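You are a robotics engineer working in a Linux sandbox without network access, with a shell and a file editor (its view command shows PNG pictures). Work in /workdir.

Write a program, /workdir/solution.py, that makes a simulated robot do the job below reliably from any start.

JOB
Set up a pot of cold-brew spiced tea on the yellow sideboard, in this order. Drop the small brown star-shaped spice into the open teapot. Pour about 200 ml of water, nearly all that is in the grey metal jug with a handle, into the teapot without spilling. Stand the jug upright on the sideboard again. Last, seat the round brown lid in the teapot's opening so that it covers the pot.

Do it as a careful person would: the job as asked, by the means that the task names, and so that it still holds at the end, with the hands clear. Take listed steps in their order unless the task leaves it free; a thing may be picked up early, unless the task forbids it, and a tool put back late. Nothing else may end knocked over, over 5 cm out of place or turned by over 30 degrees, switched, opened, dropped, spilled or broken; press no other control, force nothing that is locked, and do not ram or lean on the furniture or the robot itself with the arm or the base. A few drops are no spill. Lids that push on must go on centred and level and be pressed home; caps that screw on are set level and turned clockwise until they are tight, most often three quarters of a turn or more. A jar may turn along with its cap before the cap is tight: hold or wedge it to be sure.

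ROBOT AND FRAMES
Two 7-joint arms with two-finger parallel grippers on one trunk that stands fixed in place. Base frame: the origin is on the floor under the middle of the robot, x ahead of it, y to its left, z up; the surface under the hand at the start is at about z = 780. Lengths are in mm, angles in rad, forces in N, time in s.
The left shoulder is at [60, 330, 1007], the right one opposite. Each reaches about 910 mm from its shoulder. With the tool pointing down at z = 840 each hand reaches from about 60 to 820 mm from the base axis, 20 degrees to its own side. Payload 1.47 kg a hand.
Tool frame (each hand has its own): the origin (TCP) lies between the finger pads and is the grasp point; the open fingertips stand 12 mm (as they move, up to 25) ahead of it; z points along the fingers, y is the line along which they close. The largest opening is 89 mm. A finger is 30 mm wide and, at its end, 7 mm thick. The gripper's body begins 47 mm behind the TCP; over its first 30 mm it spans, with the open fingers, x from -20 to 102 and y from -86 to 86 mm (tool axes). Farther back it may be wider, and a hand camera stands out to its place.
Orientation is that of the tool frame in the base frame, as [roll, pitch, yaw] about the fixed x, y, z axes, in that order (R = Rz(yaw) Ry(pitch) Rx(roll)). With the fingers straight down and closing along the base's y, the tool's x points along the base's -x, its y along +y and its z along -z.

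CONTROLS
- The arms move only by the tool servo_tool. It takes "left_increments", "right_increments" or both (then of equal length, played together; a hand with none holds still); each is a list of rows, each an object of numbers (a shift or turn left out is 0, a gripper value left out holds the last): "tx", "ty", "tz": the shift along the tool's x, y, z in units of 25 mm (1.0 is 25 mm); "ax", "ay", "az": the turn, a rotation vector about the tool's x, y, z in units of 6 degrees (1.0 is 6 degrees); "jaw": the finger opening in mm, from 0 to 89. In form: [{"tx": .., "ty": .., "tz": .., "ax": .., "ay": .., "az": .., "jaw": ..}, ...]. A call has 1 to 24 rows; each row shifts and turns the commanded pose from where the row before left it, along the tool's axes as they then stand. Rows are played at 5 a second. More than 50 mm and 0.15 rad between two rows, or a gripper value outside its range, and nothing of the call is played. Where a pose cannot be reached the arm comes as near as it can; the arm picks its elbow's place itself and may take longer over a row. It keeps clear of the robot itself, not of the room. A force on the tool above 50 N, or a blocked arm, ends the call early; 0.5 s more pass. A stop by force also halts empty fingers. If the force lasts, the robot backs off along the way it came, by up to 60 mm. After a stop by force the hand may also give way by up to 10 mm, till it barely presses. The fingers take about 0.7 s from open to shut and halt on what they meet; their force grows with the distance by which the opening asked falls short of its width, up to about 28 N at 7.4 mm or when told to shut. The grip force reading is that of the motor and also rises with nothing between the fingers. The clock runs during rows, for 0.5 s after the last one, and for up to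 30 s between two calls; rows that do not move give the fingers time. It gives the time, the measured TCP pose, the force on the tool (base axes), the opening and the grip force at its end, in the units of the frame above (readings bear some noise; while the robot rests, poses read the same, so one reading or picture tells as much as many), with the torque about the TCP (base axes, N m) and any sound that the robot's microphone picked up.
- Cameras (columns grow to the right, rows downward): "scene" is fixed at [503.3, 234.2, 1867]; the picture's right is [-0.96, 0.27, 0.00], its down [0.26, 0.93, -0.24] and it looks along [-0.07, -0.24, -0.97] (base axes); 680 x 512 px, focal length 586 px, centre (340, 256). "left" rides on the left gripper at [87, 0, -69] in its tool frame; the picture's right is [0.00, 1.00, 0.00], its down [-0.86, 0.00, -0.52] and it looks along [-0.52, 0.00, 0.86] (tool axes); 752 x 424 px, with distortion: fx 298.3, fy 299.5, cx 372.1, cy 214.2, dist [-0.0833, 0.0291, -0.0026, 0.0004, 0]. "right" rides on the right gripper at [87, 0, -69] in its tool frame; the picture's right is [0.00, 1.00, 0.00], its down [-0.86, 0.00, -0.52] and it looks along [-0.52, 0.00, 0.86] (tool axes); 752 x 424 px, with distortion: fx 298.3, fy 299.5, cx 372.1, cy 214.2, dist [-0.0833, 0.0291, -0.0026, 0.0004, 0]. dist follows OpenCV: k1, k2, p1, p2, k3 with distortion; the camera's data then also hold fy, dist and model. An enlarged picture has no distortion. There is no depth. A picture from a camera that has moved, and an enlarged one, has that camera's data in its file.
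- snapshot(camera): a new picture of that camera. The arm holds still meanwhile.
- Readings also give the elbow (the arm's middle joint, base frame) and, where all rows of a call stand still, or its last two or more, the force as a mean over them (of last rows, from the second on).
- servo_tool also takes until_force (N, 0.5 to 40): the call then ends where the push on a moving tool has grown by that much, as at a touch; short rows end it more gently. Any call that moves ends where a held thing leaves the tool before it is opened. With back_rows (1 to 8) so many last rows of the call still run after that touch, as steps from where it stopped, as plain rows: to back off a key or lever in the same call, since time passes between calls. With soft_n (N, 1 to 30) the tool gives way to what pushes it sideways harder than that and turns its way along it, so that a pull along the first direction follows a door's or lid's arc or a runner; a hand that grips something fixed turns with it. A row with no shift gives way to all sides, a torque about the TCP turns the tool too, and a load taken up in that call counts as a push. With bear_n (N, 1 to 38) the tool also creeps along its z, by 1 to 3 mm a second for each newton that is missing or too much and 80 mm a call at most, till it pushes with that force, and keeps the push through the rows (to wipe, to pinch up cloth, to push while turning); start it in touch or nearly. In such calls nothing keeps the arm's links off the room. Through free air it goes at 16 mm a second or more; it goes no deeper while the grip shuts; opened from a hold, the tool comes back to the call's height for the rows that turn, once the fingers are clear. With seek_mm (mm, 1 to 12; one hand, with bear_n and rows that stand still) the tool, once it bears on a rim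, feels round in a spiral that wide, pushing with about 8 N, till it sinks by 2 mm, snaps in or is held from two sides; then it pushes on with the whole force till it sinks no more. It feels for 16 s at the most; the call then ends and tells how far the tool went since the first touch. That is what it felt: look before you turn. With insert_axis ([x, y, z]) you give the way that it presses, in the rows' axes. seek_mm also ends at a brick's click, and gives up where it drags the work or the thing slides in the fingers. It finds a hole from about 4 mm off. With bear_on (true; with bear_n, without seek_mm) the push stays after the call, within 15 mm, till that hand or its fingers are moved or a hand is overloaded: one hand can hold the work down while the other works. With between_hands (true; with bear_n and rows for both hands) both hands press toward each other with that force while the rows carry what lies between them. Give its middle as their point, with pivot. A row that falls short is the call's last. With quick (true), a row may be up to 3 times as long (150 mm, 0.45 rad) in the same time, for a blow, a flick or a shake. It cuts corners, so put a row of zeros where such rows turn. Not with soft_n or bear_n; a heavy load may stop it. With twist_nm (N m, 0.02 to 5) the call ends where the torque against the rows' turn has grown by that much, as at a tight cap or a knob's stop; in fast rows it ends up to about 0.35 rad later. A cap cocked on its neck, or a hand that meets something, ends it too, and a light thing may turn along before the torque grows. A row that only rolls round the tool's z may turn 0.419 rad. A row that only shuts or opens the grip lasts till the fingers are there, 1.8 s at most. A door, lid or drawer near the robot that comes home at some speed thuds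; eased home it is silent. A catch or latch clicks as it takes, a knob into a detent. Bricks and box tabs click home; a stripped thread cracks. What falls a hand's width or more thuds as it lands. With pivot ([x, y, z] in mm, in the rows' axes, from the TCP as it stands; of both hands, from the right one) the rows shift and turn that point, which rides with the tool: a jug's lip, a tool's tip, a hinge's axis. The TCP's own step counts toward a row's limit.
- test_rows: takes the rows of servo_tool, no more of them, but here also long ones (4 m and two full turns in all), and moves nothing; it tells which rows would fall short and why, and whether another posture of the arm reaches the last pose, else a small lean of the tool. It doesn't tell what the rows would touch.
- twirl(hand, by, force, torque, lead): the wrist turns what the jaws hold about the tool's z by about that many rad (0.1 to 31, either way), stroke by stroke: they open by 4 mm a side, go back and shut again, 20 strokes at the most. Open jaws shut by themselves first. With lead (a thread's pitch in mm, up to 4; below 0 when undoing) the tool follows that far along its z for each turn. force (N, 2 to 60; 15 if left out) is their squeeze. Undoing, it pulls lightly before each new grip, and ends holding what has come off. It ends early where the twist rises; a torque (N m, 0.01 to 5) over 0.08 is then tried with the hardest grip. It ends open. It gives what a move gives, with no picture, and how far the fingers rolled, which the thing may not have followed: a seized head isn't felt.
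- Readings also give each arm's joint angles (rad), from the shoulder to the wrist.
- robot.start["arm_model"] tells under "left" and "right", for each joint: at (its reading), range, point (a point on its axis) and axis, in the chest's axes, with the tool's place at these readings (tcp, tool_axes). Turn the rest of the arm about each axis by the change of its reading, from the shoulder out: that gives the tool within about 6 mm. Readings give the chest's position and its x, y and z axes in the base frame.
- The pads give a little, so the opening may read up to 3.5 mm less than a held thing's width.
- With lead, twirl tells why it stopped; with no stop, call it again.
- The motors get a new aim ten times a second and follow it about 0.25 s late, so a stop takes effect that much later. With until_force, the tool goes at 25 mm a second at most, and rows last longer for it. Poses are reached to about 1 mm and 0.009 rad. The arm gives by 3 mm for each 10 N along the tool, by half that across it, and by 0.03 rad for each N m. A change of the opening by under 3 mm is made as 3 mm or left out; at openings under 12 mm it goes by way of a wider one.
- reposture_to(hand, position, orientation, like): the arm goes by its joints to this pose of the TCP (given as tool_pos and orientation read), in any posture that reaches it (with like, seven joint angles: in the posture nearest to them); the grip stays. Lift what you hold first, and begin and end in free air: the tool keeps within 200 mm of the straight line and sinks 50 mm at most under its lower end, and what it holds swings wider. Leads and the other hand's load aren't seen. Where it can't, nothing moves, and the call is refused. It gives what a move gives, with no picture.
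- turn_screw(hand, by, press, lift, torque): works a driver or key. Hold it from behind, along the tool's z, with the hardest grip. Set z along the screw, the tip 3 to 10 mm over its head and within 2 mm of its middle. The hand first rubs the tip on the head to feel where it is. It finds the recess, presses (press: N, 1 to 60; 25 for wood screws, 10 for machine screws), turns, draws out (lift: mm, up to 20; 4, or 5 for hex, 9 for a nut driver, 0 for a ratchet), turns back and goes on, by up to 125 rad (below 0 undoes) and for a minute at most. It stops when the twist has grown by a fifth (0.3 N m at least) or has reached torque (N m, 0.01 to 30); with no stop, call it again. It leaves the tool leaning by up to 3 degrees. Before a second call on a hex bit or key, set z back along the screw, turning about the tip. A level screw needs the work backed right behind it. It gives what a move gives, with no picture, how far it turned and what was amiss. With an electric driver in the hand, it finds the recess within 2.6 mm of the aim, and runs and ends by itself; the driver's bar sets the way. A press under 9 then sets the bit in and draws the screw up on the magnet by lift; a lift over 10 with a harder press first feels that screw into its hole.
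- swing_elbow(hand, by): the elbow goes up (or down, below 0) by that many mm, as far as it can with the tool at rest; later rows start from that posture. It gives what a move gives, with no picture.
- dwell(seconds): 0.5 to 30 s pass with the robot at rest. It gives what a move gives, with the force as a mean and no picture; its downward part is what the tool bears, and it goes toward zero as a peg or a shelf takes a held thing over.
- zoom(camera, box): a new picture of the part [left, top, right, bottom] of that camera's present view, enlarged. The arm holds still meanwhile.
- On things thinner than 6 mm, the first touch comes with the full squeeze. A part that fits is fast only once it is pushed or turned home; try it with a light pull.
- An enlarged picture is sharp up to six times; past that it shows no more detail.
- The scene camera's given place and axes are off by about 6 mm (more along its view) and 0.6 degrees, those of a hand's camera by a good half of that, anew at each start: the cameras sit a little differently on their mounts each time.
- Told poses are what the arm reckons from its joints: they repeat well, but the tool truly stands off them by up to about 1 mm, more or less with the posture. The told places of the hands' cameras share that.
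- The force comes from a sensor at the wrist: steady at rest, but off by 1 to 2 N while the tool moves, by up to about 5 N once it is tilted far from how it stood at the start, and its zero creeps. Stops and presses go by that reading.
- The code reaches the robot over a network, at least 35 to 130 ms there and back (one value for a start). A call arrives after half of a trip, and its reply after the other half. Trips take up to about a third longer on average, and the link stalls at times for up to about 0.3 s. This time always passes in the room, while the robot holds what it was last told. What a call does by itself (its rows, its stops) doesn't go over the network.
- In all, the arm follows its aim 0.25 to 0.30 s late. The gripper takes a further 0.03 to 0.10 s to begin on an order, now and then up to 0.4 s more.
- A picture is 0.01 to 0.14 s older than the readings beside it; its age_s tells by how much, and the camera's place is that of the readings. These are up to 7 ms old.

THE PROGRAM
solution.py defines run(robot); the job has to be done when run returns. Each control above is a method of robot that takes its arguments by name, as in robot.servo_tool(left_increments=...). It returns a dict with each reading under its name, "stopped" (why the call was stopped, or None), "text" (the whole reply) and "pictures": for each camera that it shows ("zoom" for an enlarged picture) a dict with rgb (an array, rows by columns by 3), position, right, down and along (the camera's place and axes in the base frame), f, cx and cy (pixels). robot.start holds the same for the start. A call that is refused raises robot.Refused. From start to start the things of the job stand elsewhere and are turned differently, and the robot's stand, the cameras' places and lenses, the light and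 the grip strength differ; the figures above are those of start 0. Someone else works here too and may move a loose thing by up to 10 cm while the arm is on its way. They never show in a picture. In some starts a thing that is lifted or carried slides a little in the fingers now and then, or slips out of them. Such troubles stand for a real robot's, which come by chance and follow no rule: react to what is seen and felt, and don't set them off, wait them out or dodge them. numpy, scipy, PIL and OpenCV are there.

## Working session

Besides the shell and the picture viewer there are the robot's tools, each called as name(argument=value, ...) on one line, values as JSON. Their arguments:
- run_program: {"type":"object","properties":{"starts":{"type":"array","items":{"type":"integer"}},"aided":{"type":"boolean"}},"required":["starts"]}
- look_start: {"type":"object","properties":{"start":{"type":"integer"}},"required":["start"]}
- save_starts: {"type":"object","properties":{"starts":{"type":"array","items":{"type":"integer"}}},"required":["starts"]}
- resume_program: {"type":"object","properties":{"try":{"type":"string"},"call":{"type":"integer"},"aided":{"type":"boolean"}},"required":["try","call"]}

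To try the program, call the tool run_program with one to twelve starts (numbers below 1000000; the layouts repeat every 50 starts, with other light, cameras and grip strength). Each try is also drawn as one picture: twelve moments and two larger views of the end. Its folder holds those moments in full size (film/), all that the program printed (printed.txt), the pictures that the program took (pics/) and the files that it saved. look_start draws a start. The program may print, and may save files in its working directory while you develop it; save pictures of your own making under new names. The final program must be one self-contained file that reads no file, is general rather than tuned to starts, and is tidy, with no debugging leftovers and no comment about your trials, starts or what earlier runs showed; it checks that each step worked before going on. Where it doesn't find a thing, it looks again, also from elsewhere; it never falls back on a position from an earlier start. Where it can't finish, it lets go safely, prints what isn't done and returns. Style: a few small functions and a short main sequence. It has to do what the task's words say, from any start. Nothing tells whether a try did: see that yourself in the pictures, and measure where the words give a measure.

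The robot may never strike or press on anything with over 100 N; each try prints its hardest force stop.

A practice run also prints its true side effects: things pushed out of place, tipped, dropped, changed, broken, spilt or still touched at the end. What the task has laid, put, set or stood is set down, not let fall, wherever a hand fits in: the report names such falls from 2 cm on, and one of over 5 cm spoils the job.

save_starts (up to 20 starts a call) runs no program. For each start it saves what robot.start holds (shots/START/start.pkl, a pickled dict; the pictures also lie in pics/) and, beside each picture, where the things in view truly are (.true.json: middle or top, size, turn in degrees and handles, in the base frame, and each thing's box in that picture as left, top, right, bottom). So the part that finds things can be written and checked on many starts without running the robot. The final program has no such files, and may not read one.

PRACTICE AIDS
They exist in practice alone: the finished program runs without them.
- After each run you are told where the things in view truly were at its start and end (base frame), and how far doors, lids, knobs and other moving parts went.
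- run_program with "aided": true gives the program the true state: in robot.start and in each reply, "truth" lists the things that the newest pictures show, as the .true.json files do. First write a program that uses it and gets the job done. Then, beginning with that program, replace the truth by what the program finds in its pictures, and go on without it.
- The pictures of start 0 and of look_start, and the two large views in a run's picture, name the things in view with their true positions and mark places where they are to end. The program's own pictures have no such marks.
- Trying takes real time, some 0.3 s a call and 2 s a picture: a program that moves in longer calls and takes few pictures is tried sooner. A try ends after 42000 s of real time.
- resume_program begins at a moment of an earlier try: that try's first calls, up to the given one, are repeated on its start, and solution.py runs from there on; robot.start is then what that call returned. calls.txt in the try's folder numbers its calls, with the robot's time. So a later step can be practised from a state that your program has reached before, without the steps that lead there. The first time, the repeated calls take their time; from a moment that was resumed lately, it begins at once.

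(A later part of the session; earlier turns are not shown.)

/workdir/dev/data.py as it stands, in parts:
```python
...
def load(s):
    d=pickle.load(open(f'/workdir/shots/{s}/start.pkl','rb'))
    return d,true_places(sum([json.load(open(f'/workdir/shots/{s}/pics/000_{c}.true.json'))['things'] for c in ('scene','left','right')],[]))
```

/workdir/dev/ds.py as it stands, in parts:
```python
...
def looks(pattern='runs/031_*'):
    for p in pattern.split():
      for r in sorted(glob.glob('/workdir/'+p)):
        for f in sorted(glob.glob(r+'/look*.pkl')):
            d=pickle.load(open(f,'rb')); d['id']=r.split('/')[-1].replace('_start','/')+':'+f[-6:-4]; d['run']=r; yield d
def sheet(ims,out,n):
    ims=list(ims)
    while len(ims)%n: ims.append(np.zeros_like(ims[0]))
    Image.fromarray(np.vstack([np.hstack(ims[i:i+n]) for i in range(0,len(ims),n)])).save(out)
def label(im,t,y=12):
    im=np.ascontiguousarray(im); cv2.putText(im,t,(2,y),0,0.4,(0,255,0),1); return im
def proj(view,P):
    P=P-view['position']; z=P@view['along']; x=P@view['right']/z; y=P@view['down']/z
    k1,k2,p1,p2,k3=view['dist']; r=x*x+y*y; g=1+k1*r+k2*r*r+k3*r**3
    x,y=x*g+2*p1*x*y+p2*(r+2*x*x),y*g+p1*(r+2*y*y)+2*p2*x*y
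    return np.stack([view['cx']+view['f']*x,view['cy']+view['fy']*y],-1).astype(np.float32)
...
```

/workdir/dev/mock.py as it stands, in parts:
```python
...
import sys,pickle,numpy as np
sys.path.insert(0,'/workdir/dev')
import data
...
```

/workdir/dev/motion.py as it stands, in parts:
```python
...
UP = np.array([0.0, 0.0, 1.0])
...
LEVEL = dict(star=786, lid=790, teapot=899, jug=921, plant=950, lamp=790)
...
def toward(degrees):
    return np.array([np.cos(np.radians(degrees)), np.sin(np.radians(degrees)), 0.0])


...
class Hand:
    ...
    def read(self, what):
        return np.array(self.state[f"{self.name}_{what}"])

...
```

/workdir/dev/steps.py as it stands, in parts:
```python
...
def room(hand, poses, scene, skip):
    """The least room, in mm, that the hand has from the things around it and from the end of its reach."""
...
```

View /tmp/a.png

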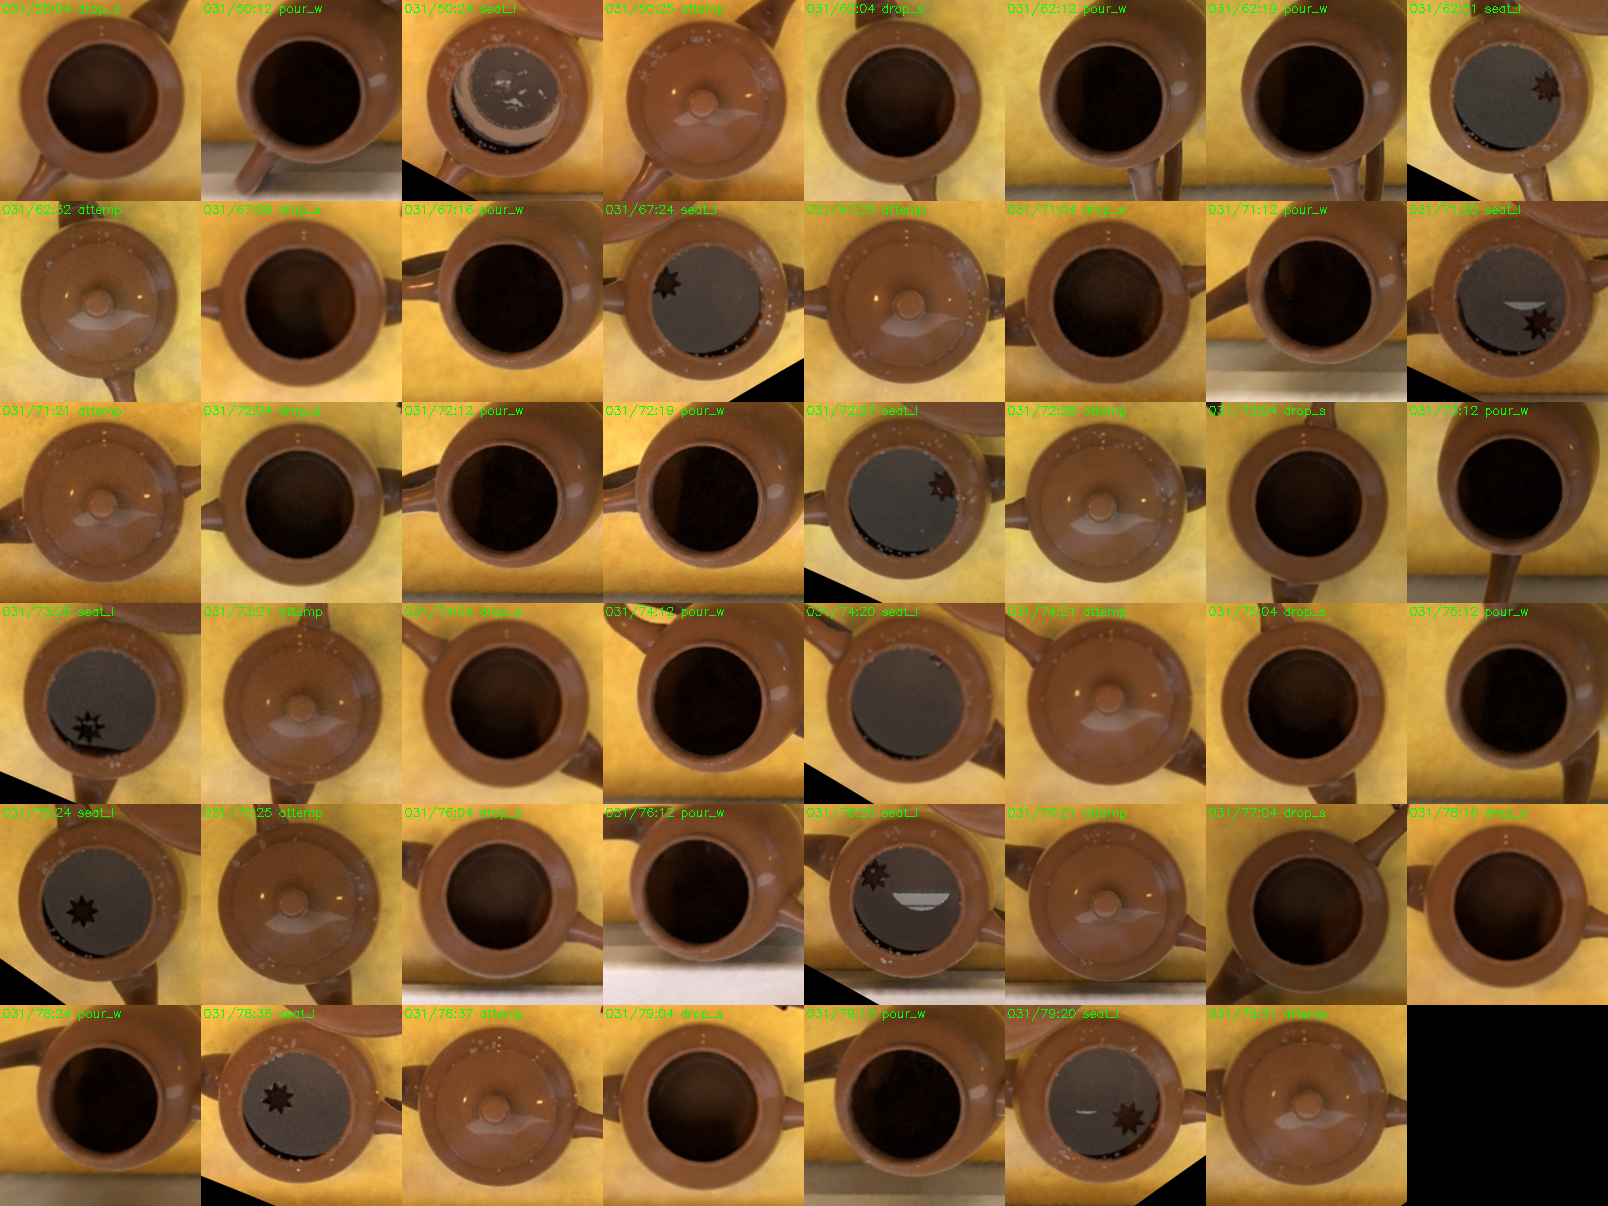

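View /tmp/b.png

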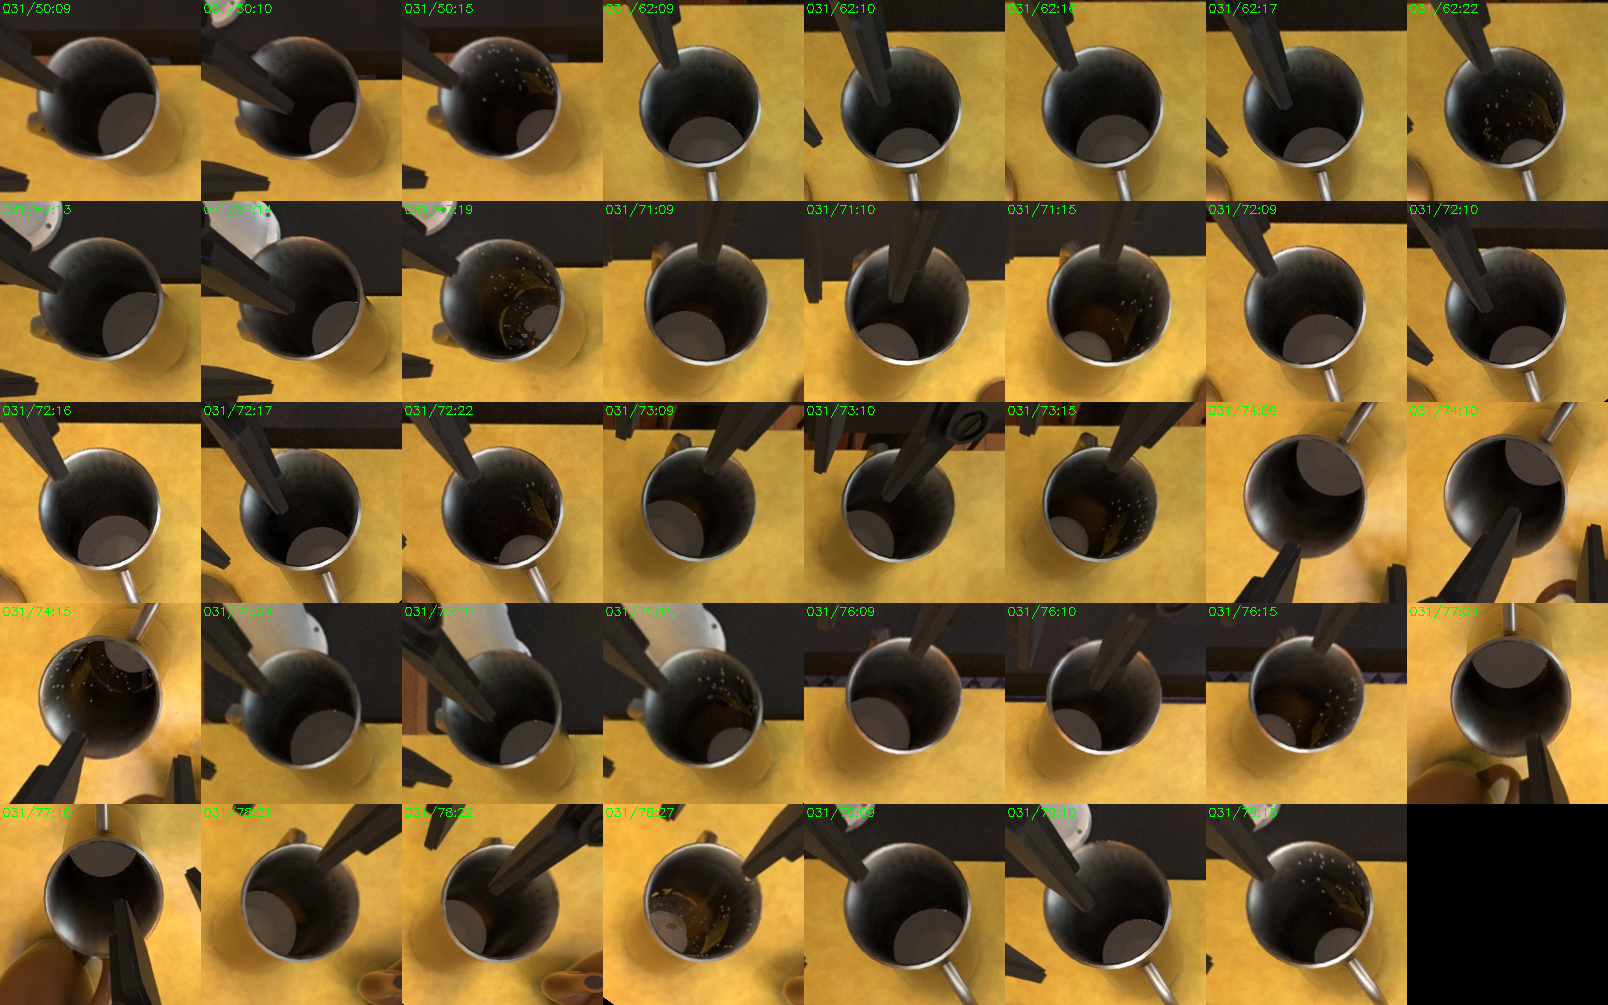

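```bash
cd /workdir; python3 - <<'E'
import sys; sys.path.insert(0,'dev')
from ds import *
D=list(looks())
sm=lambda d:label(cv2.resize(d['view']['rgb'],None,fx=.55,fy=.55,interpolation=cv2.INTER_AREA),d['id'])
J=[d for d in D if d['by']=='jug_slide']
sheet([sm(d) for d in J[:24]],'/tmp/a.png',4)
L=[d for d in D if d['by']=='sight_teapot' and d['up']=='seat_lid']+[d for d in D if d['by']=='close_in' and d['name']=='lid'][1:26:2]
sheet([sm(d) for d in L],'/tmp/b.png',4)
E
grep POURED runs/031_start50/printed.txt
```

```text
POURED [np.float64(1.8100000000000005)] slid -0.6151896288772463
```

View /tmp/a.png

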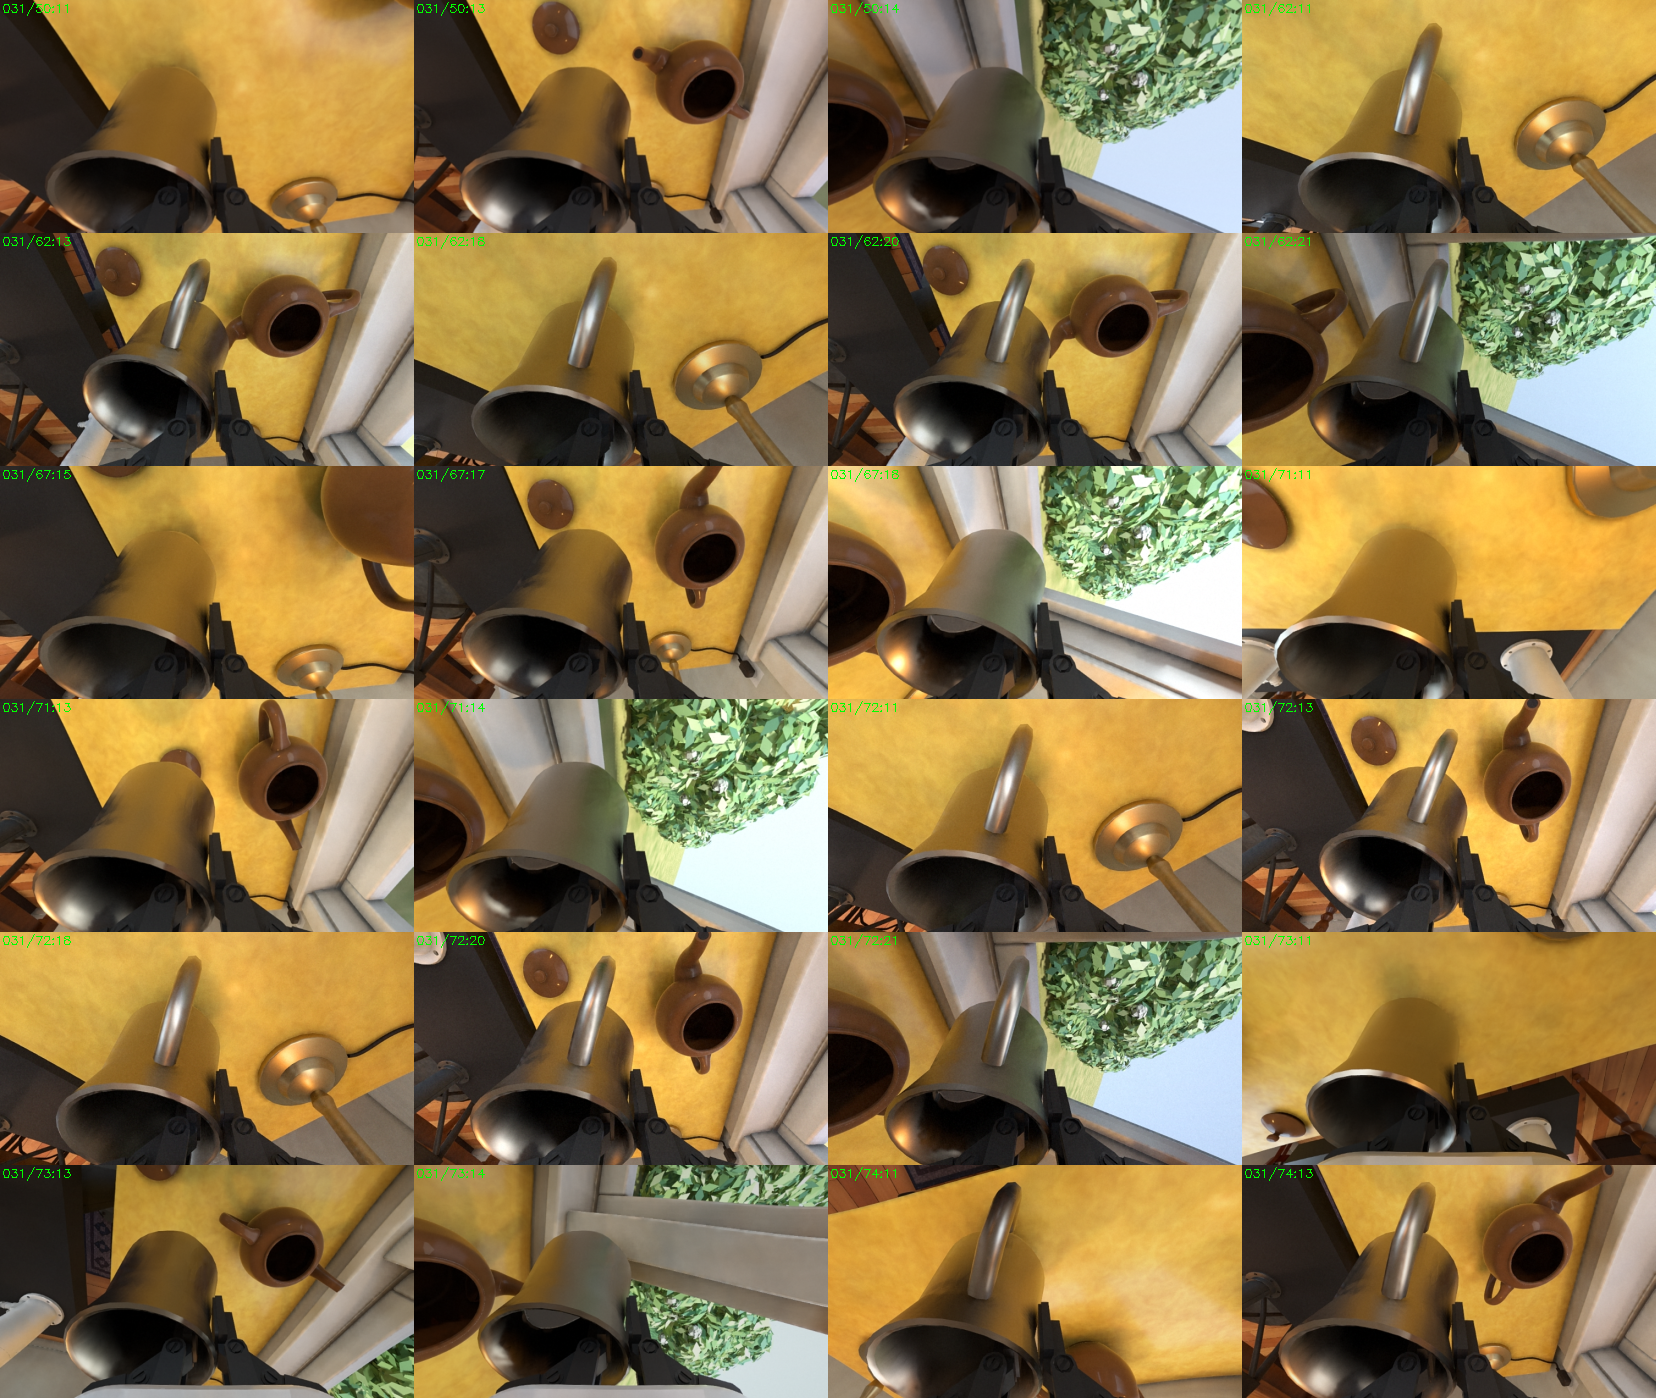

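View /tmp/b.png

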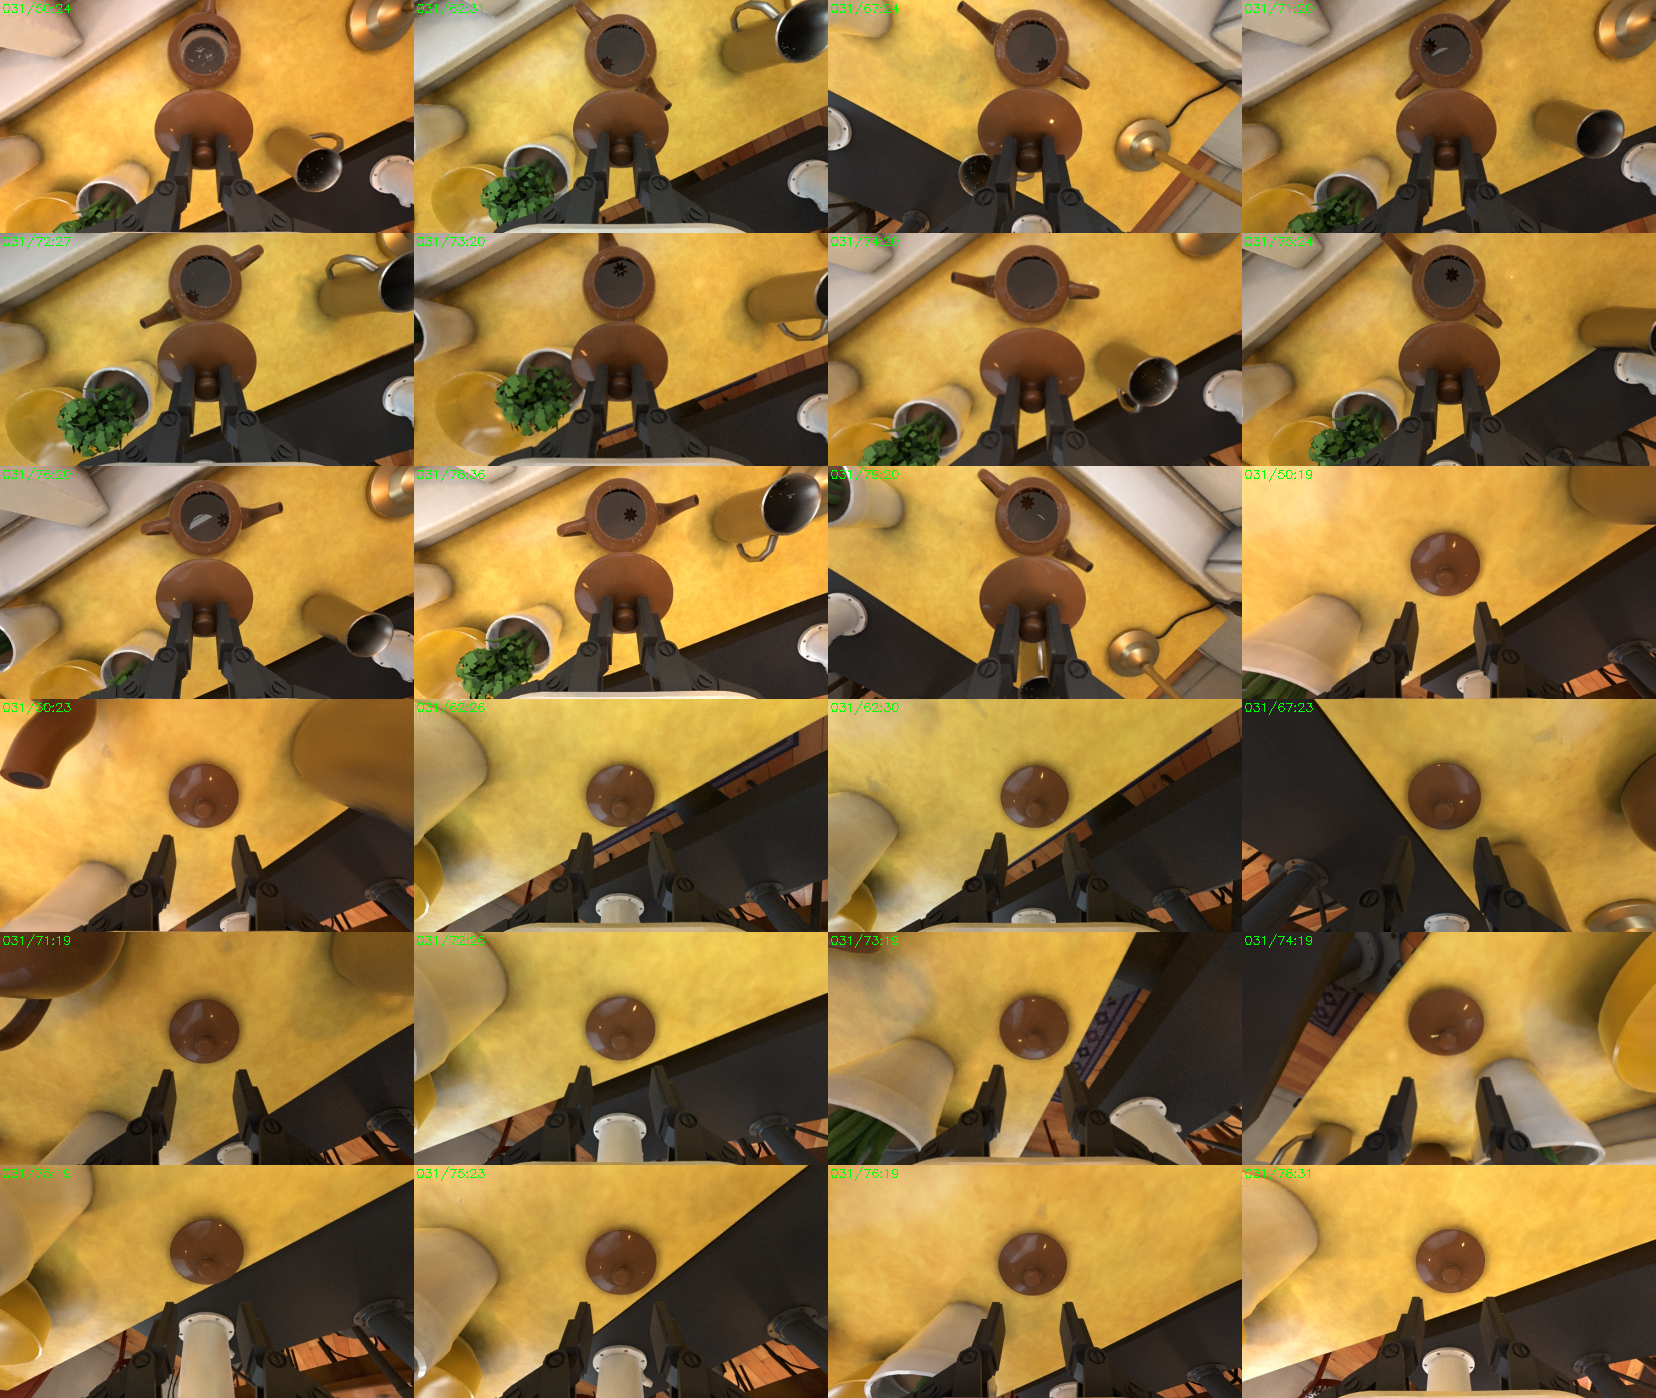

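```bash
cd /workdir; cat > dev/stats.py <<'E'
import sys; sys.path.insert(0,'/workdir/dev')
from ds import *
import matplotlib; matplotlib.use('Agg'); import matplotlib.pyplot as plt
def tones(view):
    rgb=cv2.GaussianBlur(view['rgb'].astype(np.float32),(0,0),0.7)
    r,g,b=np.log(rgb+8).transpose(2,0,1); t=np.dstack([r-g,g-b,g])
    y=rgb[...,1]-rgb[...,2]
    return t-np.median(t[y>np.percentile(y,85)],axis=0)
a=np.linspace(0,2*np.pi,24,endpoint=False); U=np.c_[np.cos(a),np.sin(a),0*a]
Z={'lid':('lid',[10,20,32]),'star':('star',[2,5]),'collar':('teapot',[43]),'hole':('teapot',[10,20,30]),'jug':('jug',[10,20,32]),'table':('star',[26,32]),'lamp':('lamp',[30,45,55]),'plant':('plant',[10,25])}
S={k:[] for k in list(Z)+['finger']}
L=dict(star=786, lid=790, teapot=899, jug=921, plant=950, lamp=790)
for d in looks('runs/026_* runs/027_* runs/03[01]_*'):
    if d['by']!='survey': continue
    t=tones(d['view'])
    for k,(n,rs) in Z.items():
        c=d['true'][n][0]
        if abs(c[2]-L[n])>3 or (n=='star' and np.linalg.norm((c-d['true']['teapot'][0])[:2])<60): continue
        u=proj(d['view'],c+np.array(rs)[:,None,None]*U)
        m=u.mean((0,1))
        if u.min()<0 or u[...,0].max()>750 or u[...,1].max()>422 or (m[1]>200 and abs(m[0]-372)<60+(m[1]-220)*.6): continue
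        S[k].append(cv2.remap(t,u,None,1).reshape(-1,3))
    S['finger'].append(t[290:330:8,365:380:4].reshape(-1,3))
fig,ax=plt.subplots(3,6,figsize=(19,10))
for i,(k,v) in enumerate(S.items()):
    v=np.vstack(v); print(k,len(v),np.percentile(v,[2,10,50,90,98],axis=0).T.round(2).tolist())
    A=ax.flat[2*i]; A.plot(v[:,0],v[:,2],',',alpha=.5); A.set(title=k+' f0 vs f2',xlim=(-.7,.9),ylim=(-3.2,.5)); A.grid()
    A=ax.flat[2*i+1]; A.plot(v[:,0],v[:,1],',',alpha=.5); A.set(title=k+' f0 vs f1',xlim=(-.7,.9),ylim=(-1.3,.4)); A.grid()
plt.tight_layout(); plt.savefig('/tmp/a.png',dpi=85)
E
python3 dev/stats.py
```

```text
Traceback (most recent call last):
  File "/workdir/dev/stats.py", line 3, in <module>
    import matplotlib; matplotlib.use('Agg'); import matplotlib.pyplot as plt
    ^^^^^^^^^^^^^^^^^
ModuleNotFoundError: No module named 'matplotlib'
```

```bash
cd /workdir; python3 - <<'E'
s=open('dev/stats.py').read()
s=s.replace("import matplotlib; matplotlib.use('Agg'); import matplotlib.pyplot as plt\n","")
s=s[:s.index('fig,ax')]+'''ims=[]
def dens(x,y,yr,t):
    h=np.histogram2d(y,x,bins=[300,256],range=[yr,(-.7,.9)])[0][::-1]
    im=np.dstack([(255-np.clip(np.log1p(h)*90,0,255)).astype(np.uint8)]*3)
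    for v in np.arange(-.6,.9,.2): im[:,int((v+.7)*160)]=(255,0,0) if abs(v)<.01 else (200,200,255)
    for v in np.arange(-3,.4,.5):
        r=int((yr[1]-v)/(yr[1]-yr[0])*300)
        if 0<=r<300: im[r]=(255,0,0) if abs(v)<.01 else (200,200,255)
    im[:,0]=0; return label(im,t)
for k,v in S.items():
    v=np.vstack(v); print(k,len(v),np.percentile(v,[2,10,50,90,98],axis=0).T.astype(float).round(2).tolist())
    ims+=[dens(v[:,0],v[:,2],(-3.2,.5),k+' f0/f2'),dens(v[:,0],v[:,1],(-1.3,.4),k+' f0/f1')]
sheet(ims,'/tmp/a.png',6)
'''
open('dev/stats.py','w').write(s)
E
python3 dev/stats.py
```

```text
lid 9792 [[-0.06, 0.07, 0.21, 0.25, 0.29], [-0.74, -0.63, -0.33, -0.24, -0.18], [-1.77, -1.17, -0.99, -0.72, -0.48]]
star 2064 [[0.06, 0.19, 0.3, 0.35, 0.4], [-0.67, -0.63, -0.55, -0.22, -0.02], [-1.43, -1.34, -1.25, -0.98, -0.47]]
collar 6048 [[-0.06, 0.06, 0.15, 0.25, 0.33], [-0.67, -0.58, -0.45, -0.29, -0.18], [-2.12, -1.08, -0.83, -0.64, -0.04]]
hole 18144 [[-0.13, -0.07, 0.32, 0.47, 0.55], [-0.83, -0.77, -0.61, 0.1, 0.23], [-2.95, -2.85, -2.36, -1.12, -0.98]]
jug 11520 [[-0.24, -0.19, -0.1, 0.02, 0.13], [-0.85, -0.79, -0.68, -0.54, -0.3], [-2.52, -2.31, -1.71, -0.84, -0.28]]
table 2064 [[-0.08, -0.03, -0.0, 0.03, 0.07], [-0.23, -0.11, -0.01, 0.07, 0.13], [-0.33, -0.13, -0.01, 0.05, 0.08]]
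lamp 18576 [[-0.19, -0.09, 0.01, 0.12, 0.16], [-0.62, -0.52, -0.36, -0.13, 0.23], [-0.89, -0.8, -0.61, -0.05, 0.24]]
plant 6192 [[-0.72, -0.66, -0.59, -0.48, -0.29], [-0.38, -0.24, -0.08, 0.18, 0.31], [-1.88, -1.54, -0.8, -0.34, -0.24]]
finger 5160 [[-0.22, -0.19, -0.13, -0.08, 0.03], [-0.81, -0.79, -0.71, -0.63, -0.54], [-2.34, -1.38, -1.08, -0.94, -0.89]]
```

View /tmp/a.png

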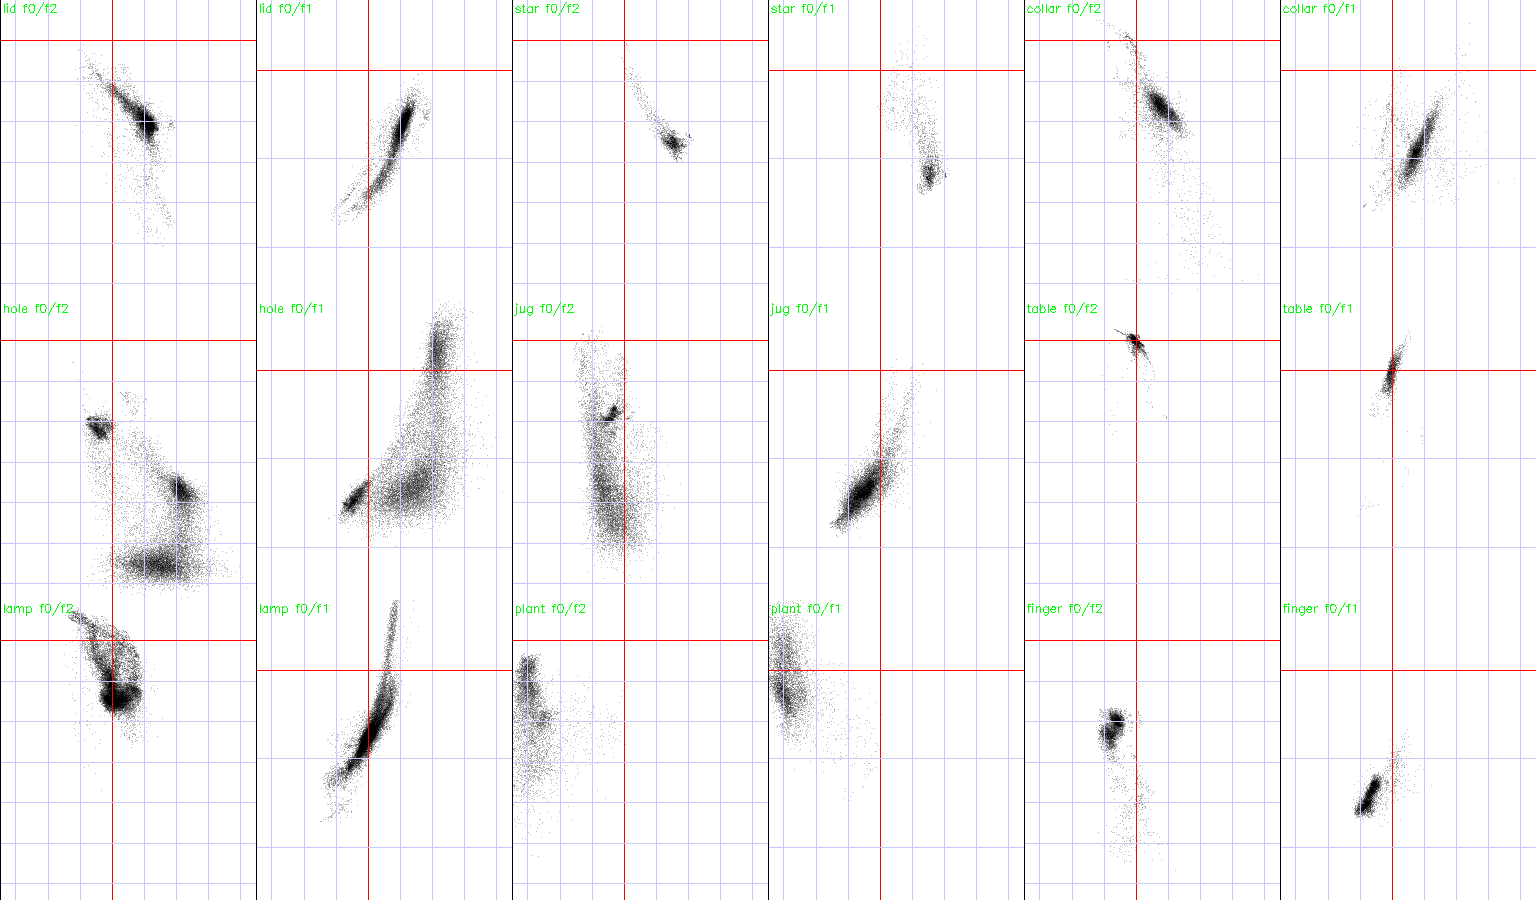

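```bash
cd /workdir; cat > dev/vision.py <<'E'


# The colours met on circles around each thing's middle, as (radius, colour), and the radii of its sharp edges.
PATTERN = dict(star=[(3, "brown"), (8, "brown"), (20, "yellow"), (20, "yellow"), (27, "yellow")],
               lid=[(15, "brown"), (36, "brown"), (49, "yellow")],
               teapot=[(15, "dull"), (33, "dull"), (42, "brown")],
               jug=[(15, "grey"), (35, "grey"), (48, "yellow")],
               plant=[(10, "green"), (25, "green"), (40, "green")],
               lamp=[(45, "brass"), (59, "brass"), (72, "yellow")])
EDGES = dict(star=[13], lid=[43], teapot=[38.5], jug=[39, 42.3])


def colours(view):
    """Adds to a picture its tones, relative to the sideboard's yellow, and a map of each colour that matters."""
    def over(tone, level, blur=0.06):
        return np.clip(0.5 + (tone - level) / (2 * blur), 0, 1)

    rgb = cv2.GaussianBlur(view["rgb"].astype(np.float32), (0, 0), 0.7)
    yellowness = rgb[..., 1] - rgb[..., 2]
    tones = np.log(rgb + 8) - np.log(np.median(rgb[yellowness >= np.percentile(yellowness, 85)], axis=0) + 8)
    red, blue, dark = tones[..., 0] - tones[..., 1], tones[..., 2] - tones[..., 1], -tones[..., 1]
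    grey = over(-red, -0.05) * over(blue, 0.42) * over(red, -0.35)
    return dict(view, tones=tones, grey=grey, dull=np.maximum(grey, over(dark, 1.55)), green=over(-red, 0.35),
                brown=over(red, 0.04) * over(dark, 0.45) * over(-dark, -1.7),
                yellow=over(-blue, -0.35) * over(-dark, -0.75) * over(-abs(red), -0.18),
                brass=over(dark, 0.25) * over(-dark, -1) * over(-abs(red), -0.2) * over(-blue, -0.65))


def sample(view, layer, points):
    """What a layer of the picture shows at these points in the room."""
    x, y, z = np.moveaxis(np.float32(points - view["position"]) @ np.float32([view["right"], view["down"], view["along"]]).T, -1, 0)
    x, y = x / np.maximum(z, 1), y / np.maximum(z, 1)
    k1, k2, p1, p2, _ = map(float, view["dist"])
    r = x * x + y * y
    x, y = (x * (1 + k1 * r + k2 * r * r) + 2 * p1 * x * y + p2 * (r + 2 * x * x),
            y * (1 + k1 * r + k2 * r * r) + 2 * p2 * x * y + p1 * (r + 2 * y * y))
    return cv2.remap(view[layer], view["cx"] + view["f"] * x, view["cy"] + view["fy"] * y, cv2.INTER_LINEAR)


def circle(count):
    return np.array([toward(angle) for angle in np.arange(count) * 360 / count])


def grid(reach, step):
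    return np.stack(np.meshgrid(*(np.arange(-span, span + 0.1, step) for span in reach)), axis=-1).reshape(-1, 3)


def likeness(view, name, places):
    return np.prod([sample(view, colour, places[:, None] + radius * circle(20)).mean(axis=1)
                    for radius, colour in PATTERN[name]], axis=0)


def outline(view, name, places, plane, blur):
    ring = circle(60) @ plane.T
    steps = [sample(view, "tones", places[:, None] + (radius + blur) * ring)
             - sample(view, "tones", places[:, None] + (radius - blur) * ring) for radius in EDGES[name]]
    return np.tanh(2 * np.linalg.norm(steps, axis=-1)).mean(axis=(0, 2))
E
cat > dev/ev1.py <<'E'
import sys,time; sys.path.insert(0,'/workdir/dev')
from ds import *
exec(open('/workdir/dev/motion.py').read()+open('/workdir/dev/vision.py').read())
G=np.array([460,10,0])+grid((260,440,0),5.5); print(len(G))
R={k:[] for k in PATTERN}
t0=time.time()
for d in looks('runs/03[01]_*'):
    if d['by']!='survey': continue
    v=colours(d['view'])
    for n in PATTERN:
        c=d['true'][n][0]; P=G+LEVEL[n]*UP; s=likeness(v,n,P)
        near=np.linalg.norm((P-c)[:,:2],axis=1)<(40 if n=='plant' else 14)
        far=np.linalg.norm((P-c)[:,:2],axis=1)>(70 if n=='plant' else 30)
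        there=abs(c[2]-LEVEL[n])<3 and not (n=='star' and np.linalg.norm((c-d['true']['teapot'][0])[:2])<60)
        R[n].append((d['id'],s[near].max() if there and near.any() else np.nan,s[far].max(),P[far][s[far].argmax()]))
print(time.time()-t0)
for n,r in R.items():
    a=np.array([x[1] for x in r]); b=np.array([x[2] for x in r])
    print(n,'true',np.nanpercentile(a,[0,10,25,50,75,100]),'false',np.percentile(b,[50,90,100]))
    for x in sorted(r,key=lambda x:-x[2])[:5]: print('    ',x)
E
python3 dev/ev1.py
```

```text
15295
42.03911995887756
star true [0.   0.23 0.71 0.98 1.   1.  ] false [0.79 0.95 1.  ]
     ('031/67:00', np.float32(0.74651086), np.float32(1.0), array([ 260.5, -133. ,  786. ]))
     ('030/65:05', nan, np.float32(0.9913293), array([ 343., -166.,  786.]))
     ('031/62:05', nan, np.float32(0.9846936), array([ 502.5, -248.5,  786. ]))
     ('030/65:00', np.float32(0.9729582), np.float32(0.9846602), array([ 343., -166.,  786.]))
     ('031/50:07', nan, np.float32(0.9839599), array([337.5, -28.5, 786. ]))
lid true [0.   0.01 0.14 0.79 0.88 0.98] false [0.49 0.61 0.92]
     ('031/67:00', np.float32(0.0), np.float32(0.9224728), array([ 271.5, -122. ,  790. ]))
     ('031/79:16', np.float32(0.9777682), np.float32(0.7661461), array([ 321. , -160.5,  790. ]))
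     ('030/65:00', np.float32(0.286048), np.float32(0.73760736), array([ 321., -133.,  790.]))
     ('030/65:05', np.float32(0.325462), np.float32(0.7102309), array([ 326.5, -133. ,  790. ]))
     ('030/65:07', np.float32(0.30962402), np.float32(0.7094331), array([ 326.5, -133. ,  790. ]))
teapot true [0.4  0.78 0.93 0.97 0.99 1.  ] false [0.41 0.45 0.48]
     ('031/72:01', np.float32(0.97651017), np.float32(0.47817856), array([ 216.5, -331. ,  899. ]))
     ('031/74:08', np.float32(1.0), np.float32(0.47627053), array([ 211. , -336.5,  899. ]))
     ('031/72:24', np.float32(0.9395467), np.float32(0.46856895), array([ 216.5, -331. ,  899. ]))
     ('031/77:13', np.float32(0.96417624), np.float32(0.46819663), array([ 216.5, -336.5,  899. ]))
     ('031/50:17', np.float32(0.6944036), np.float32(0.46713352), array([ 216.5, -336.5,  899. ]))
jug true [0.22 0.32 0.49 0.71 0.88 0.98] false [0.43 0.45 0.5 ]
     ('031/62:00', np.float32(0.8461159), np.float32(0.4980308), array([343. , 147.5, 921. ]))
     ('031/62:07', np.float32(0.84455854), np.float32(0.47663945), array([343. , 147.5, 921. ]))
     ('031/77:12', nan, np.float32(0.46833253), array([376. , 180.5, 921. ]))
     ('031/77:19', nan, np.float32(0.4679467), array([343. , 169.5, 921. ]))
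     ('031/62:23', np.float32(0.5577403), np.float32(0.46781373), array([348.5, 147.5, 921. ]))
plant true [0.   0.   0.03 0.67 0.86 0.97] false [0.06 0.3  0.51]
     ('031/75:00', np.float32(0.9465041), np.float32(0.51148206), array([590.5, 450. , 950. ]))
     ('031/75:20', np.float32(0.9442623), np.float32(0.51051706), array([590.5, 450. , 950. ]))
     ('031/75:16', np.float32(0.9532156), np.float32(0.5083548), array([590.5, 450. , 950. ]))
     ('031/75:07', np.float32(0.9359001), np.float32(0.5074358), array([590.5, 450. , 950. ]))
     ('031/75:05', np.float32(0.9257672), np.float32(0.5047965), array([590.5, 450. , 950. ]))
lamp true [0.36 0.52 0.55 0.59 0.61 0.66] false [0.48 0.78 0.9 ]
     ('030/73:16', np.float32(0.5246553), np.float32(0.89996696), array([ 458.5, -204.5,  790. ]))
     ('031/62:23', np.float32(0.36766142), np.float32(0.8963285), array([ 519., -221.,  790.]))
     ('031/73:00', np.float32(0.63742185), np.float32(0.8894843), array([ 453. , -204.5,  790. ]))
     ('031/73:05', np.float32(0.59822077), np.float32(0.88920915), array([ 453. , -204.5,  790. ]))
     ('030/73:05', np.float32(0.58116835), np.float32(0.8862753), array([ 453. , -204.5,  790. ]))
```

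```bash
cd /workdir; sed -i 's/brown=over(red, 0.04) \* over(dark, 0.45) \* over(-dark, -1.7),/brown=over(red, 0.04) * over(dark, 0.45) * over(-dark, -1.7) * over(np.maximum(blue, red), 0.17),/' dev/vision.py; cat > dev/cls.py <<'E'
import sys,time; sys.path.insert(0,'/workdir/dev')
from ds import *
exec(open('/workdir/dev/motion.py').read()+open('/workdir/dev/vision.py').read())
def get(i):
    r,k=i.split(':'); a,b=r.split('/'); d=pickle.load(open(f'/workdir/runs/{a}_start{b}/look{k}.pkl','rb')); d['id']=i; return d
if __name__=='__main__':
  ims=[]
  for i in sys.argv[1:]:
    d=get(i); v=colours(d['view'])
    m=v['brown'][...,None]*[255,0,0]+v['yellow'][...,None]*[0,160,0]+v['grey'][...,None]*[0,0,255]+(v['dull']-v['grey'])[...,None]*[80,80,80]
    ims+=[label(d['view']['rgb'].copy(),i),m.clip(0,255).astype(np.uint8)]
  sheet(ims,'/tmp/a.png',2)
E
python3 dev/cls.py 031/67:00 030/65:05 031/50:17 031/62:23
```

```text
(no output)
```

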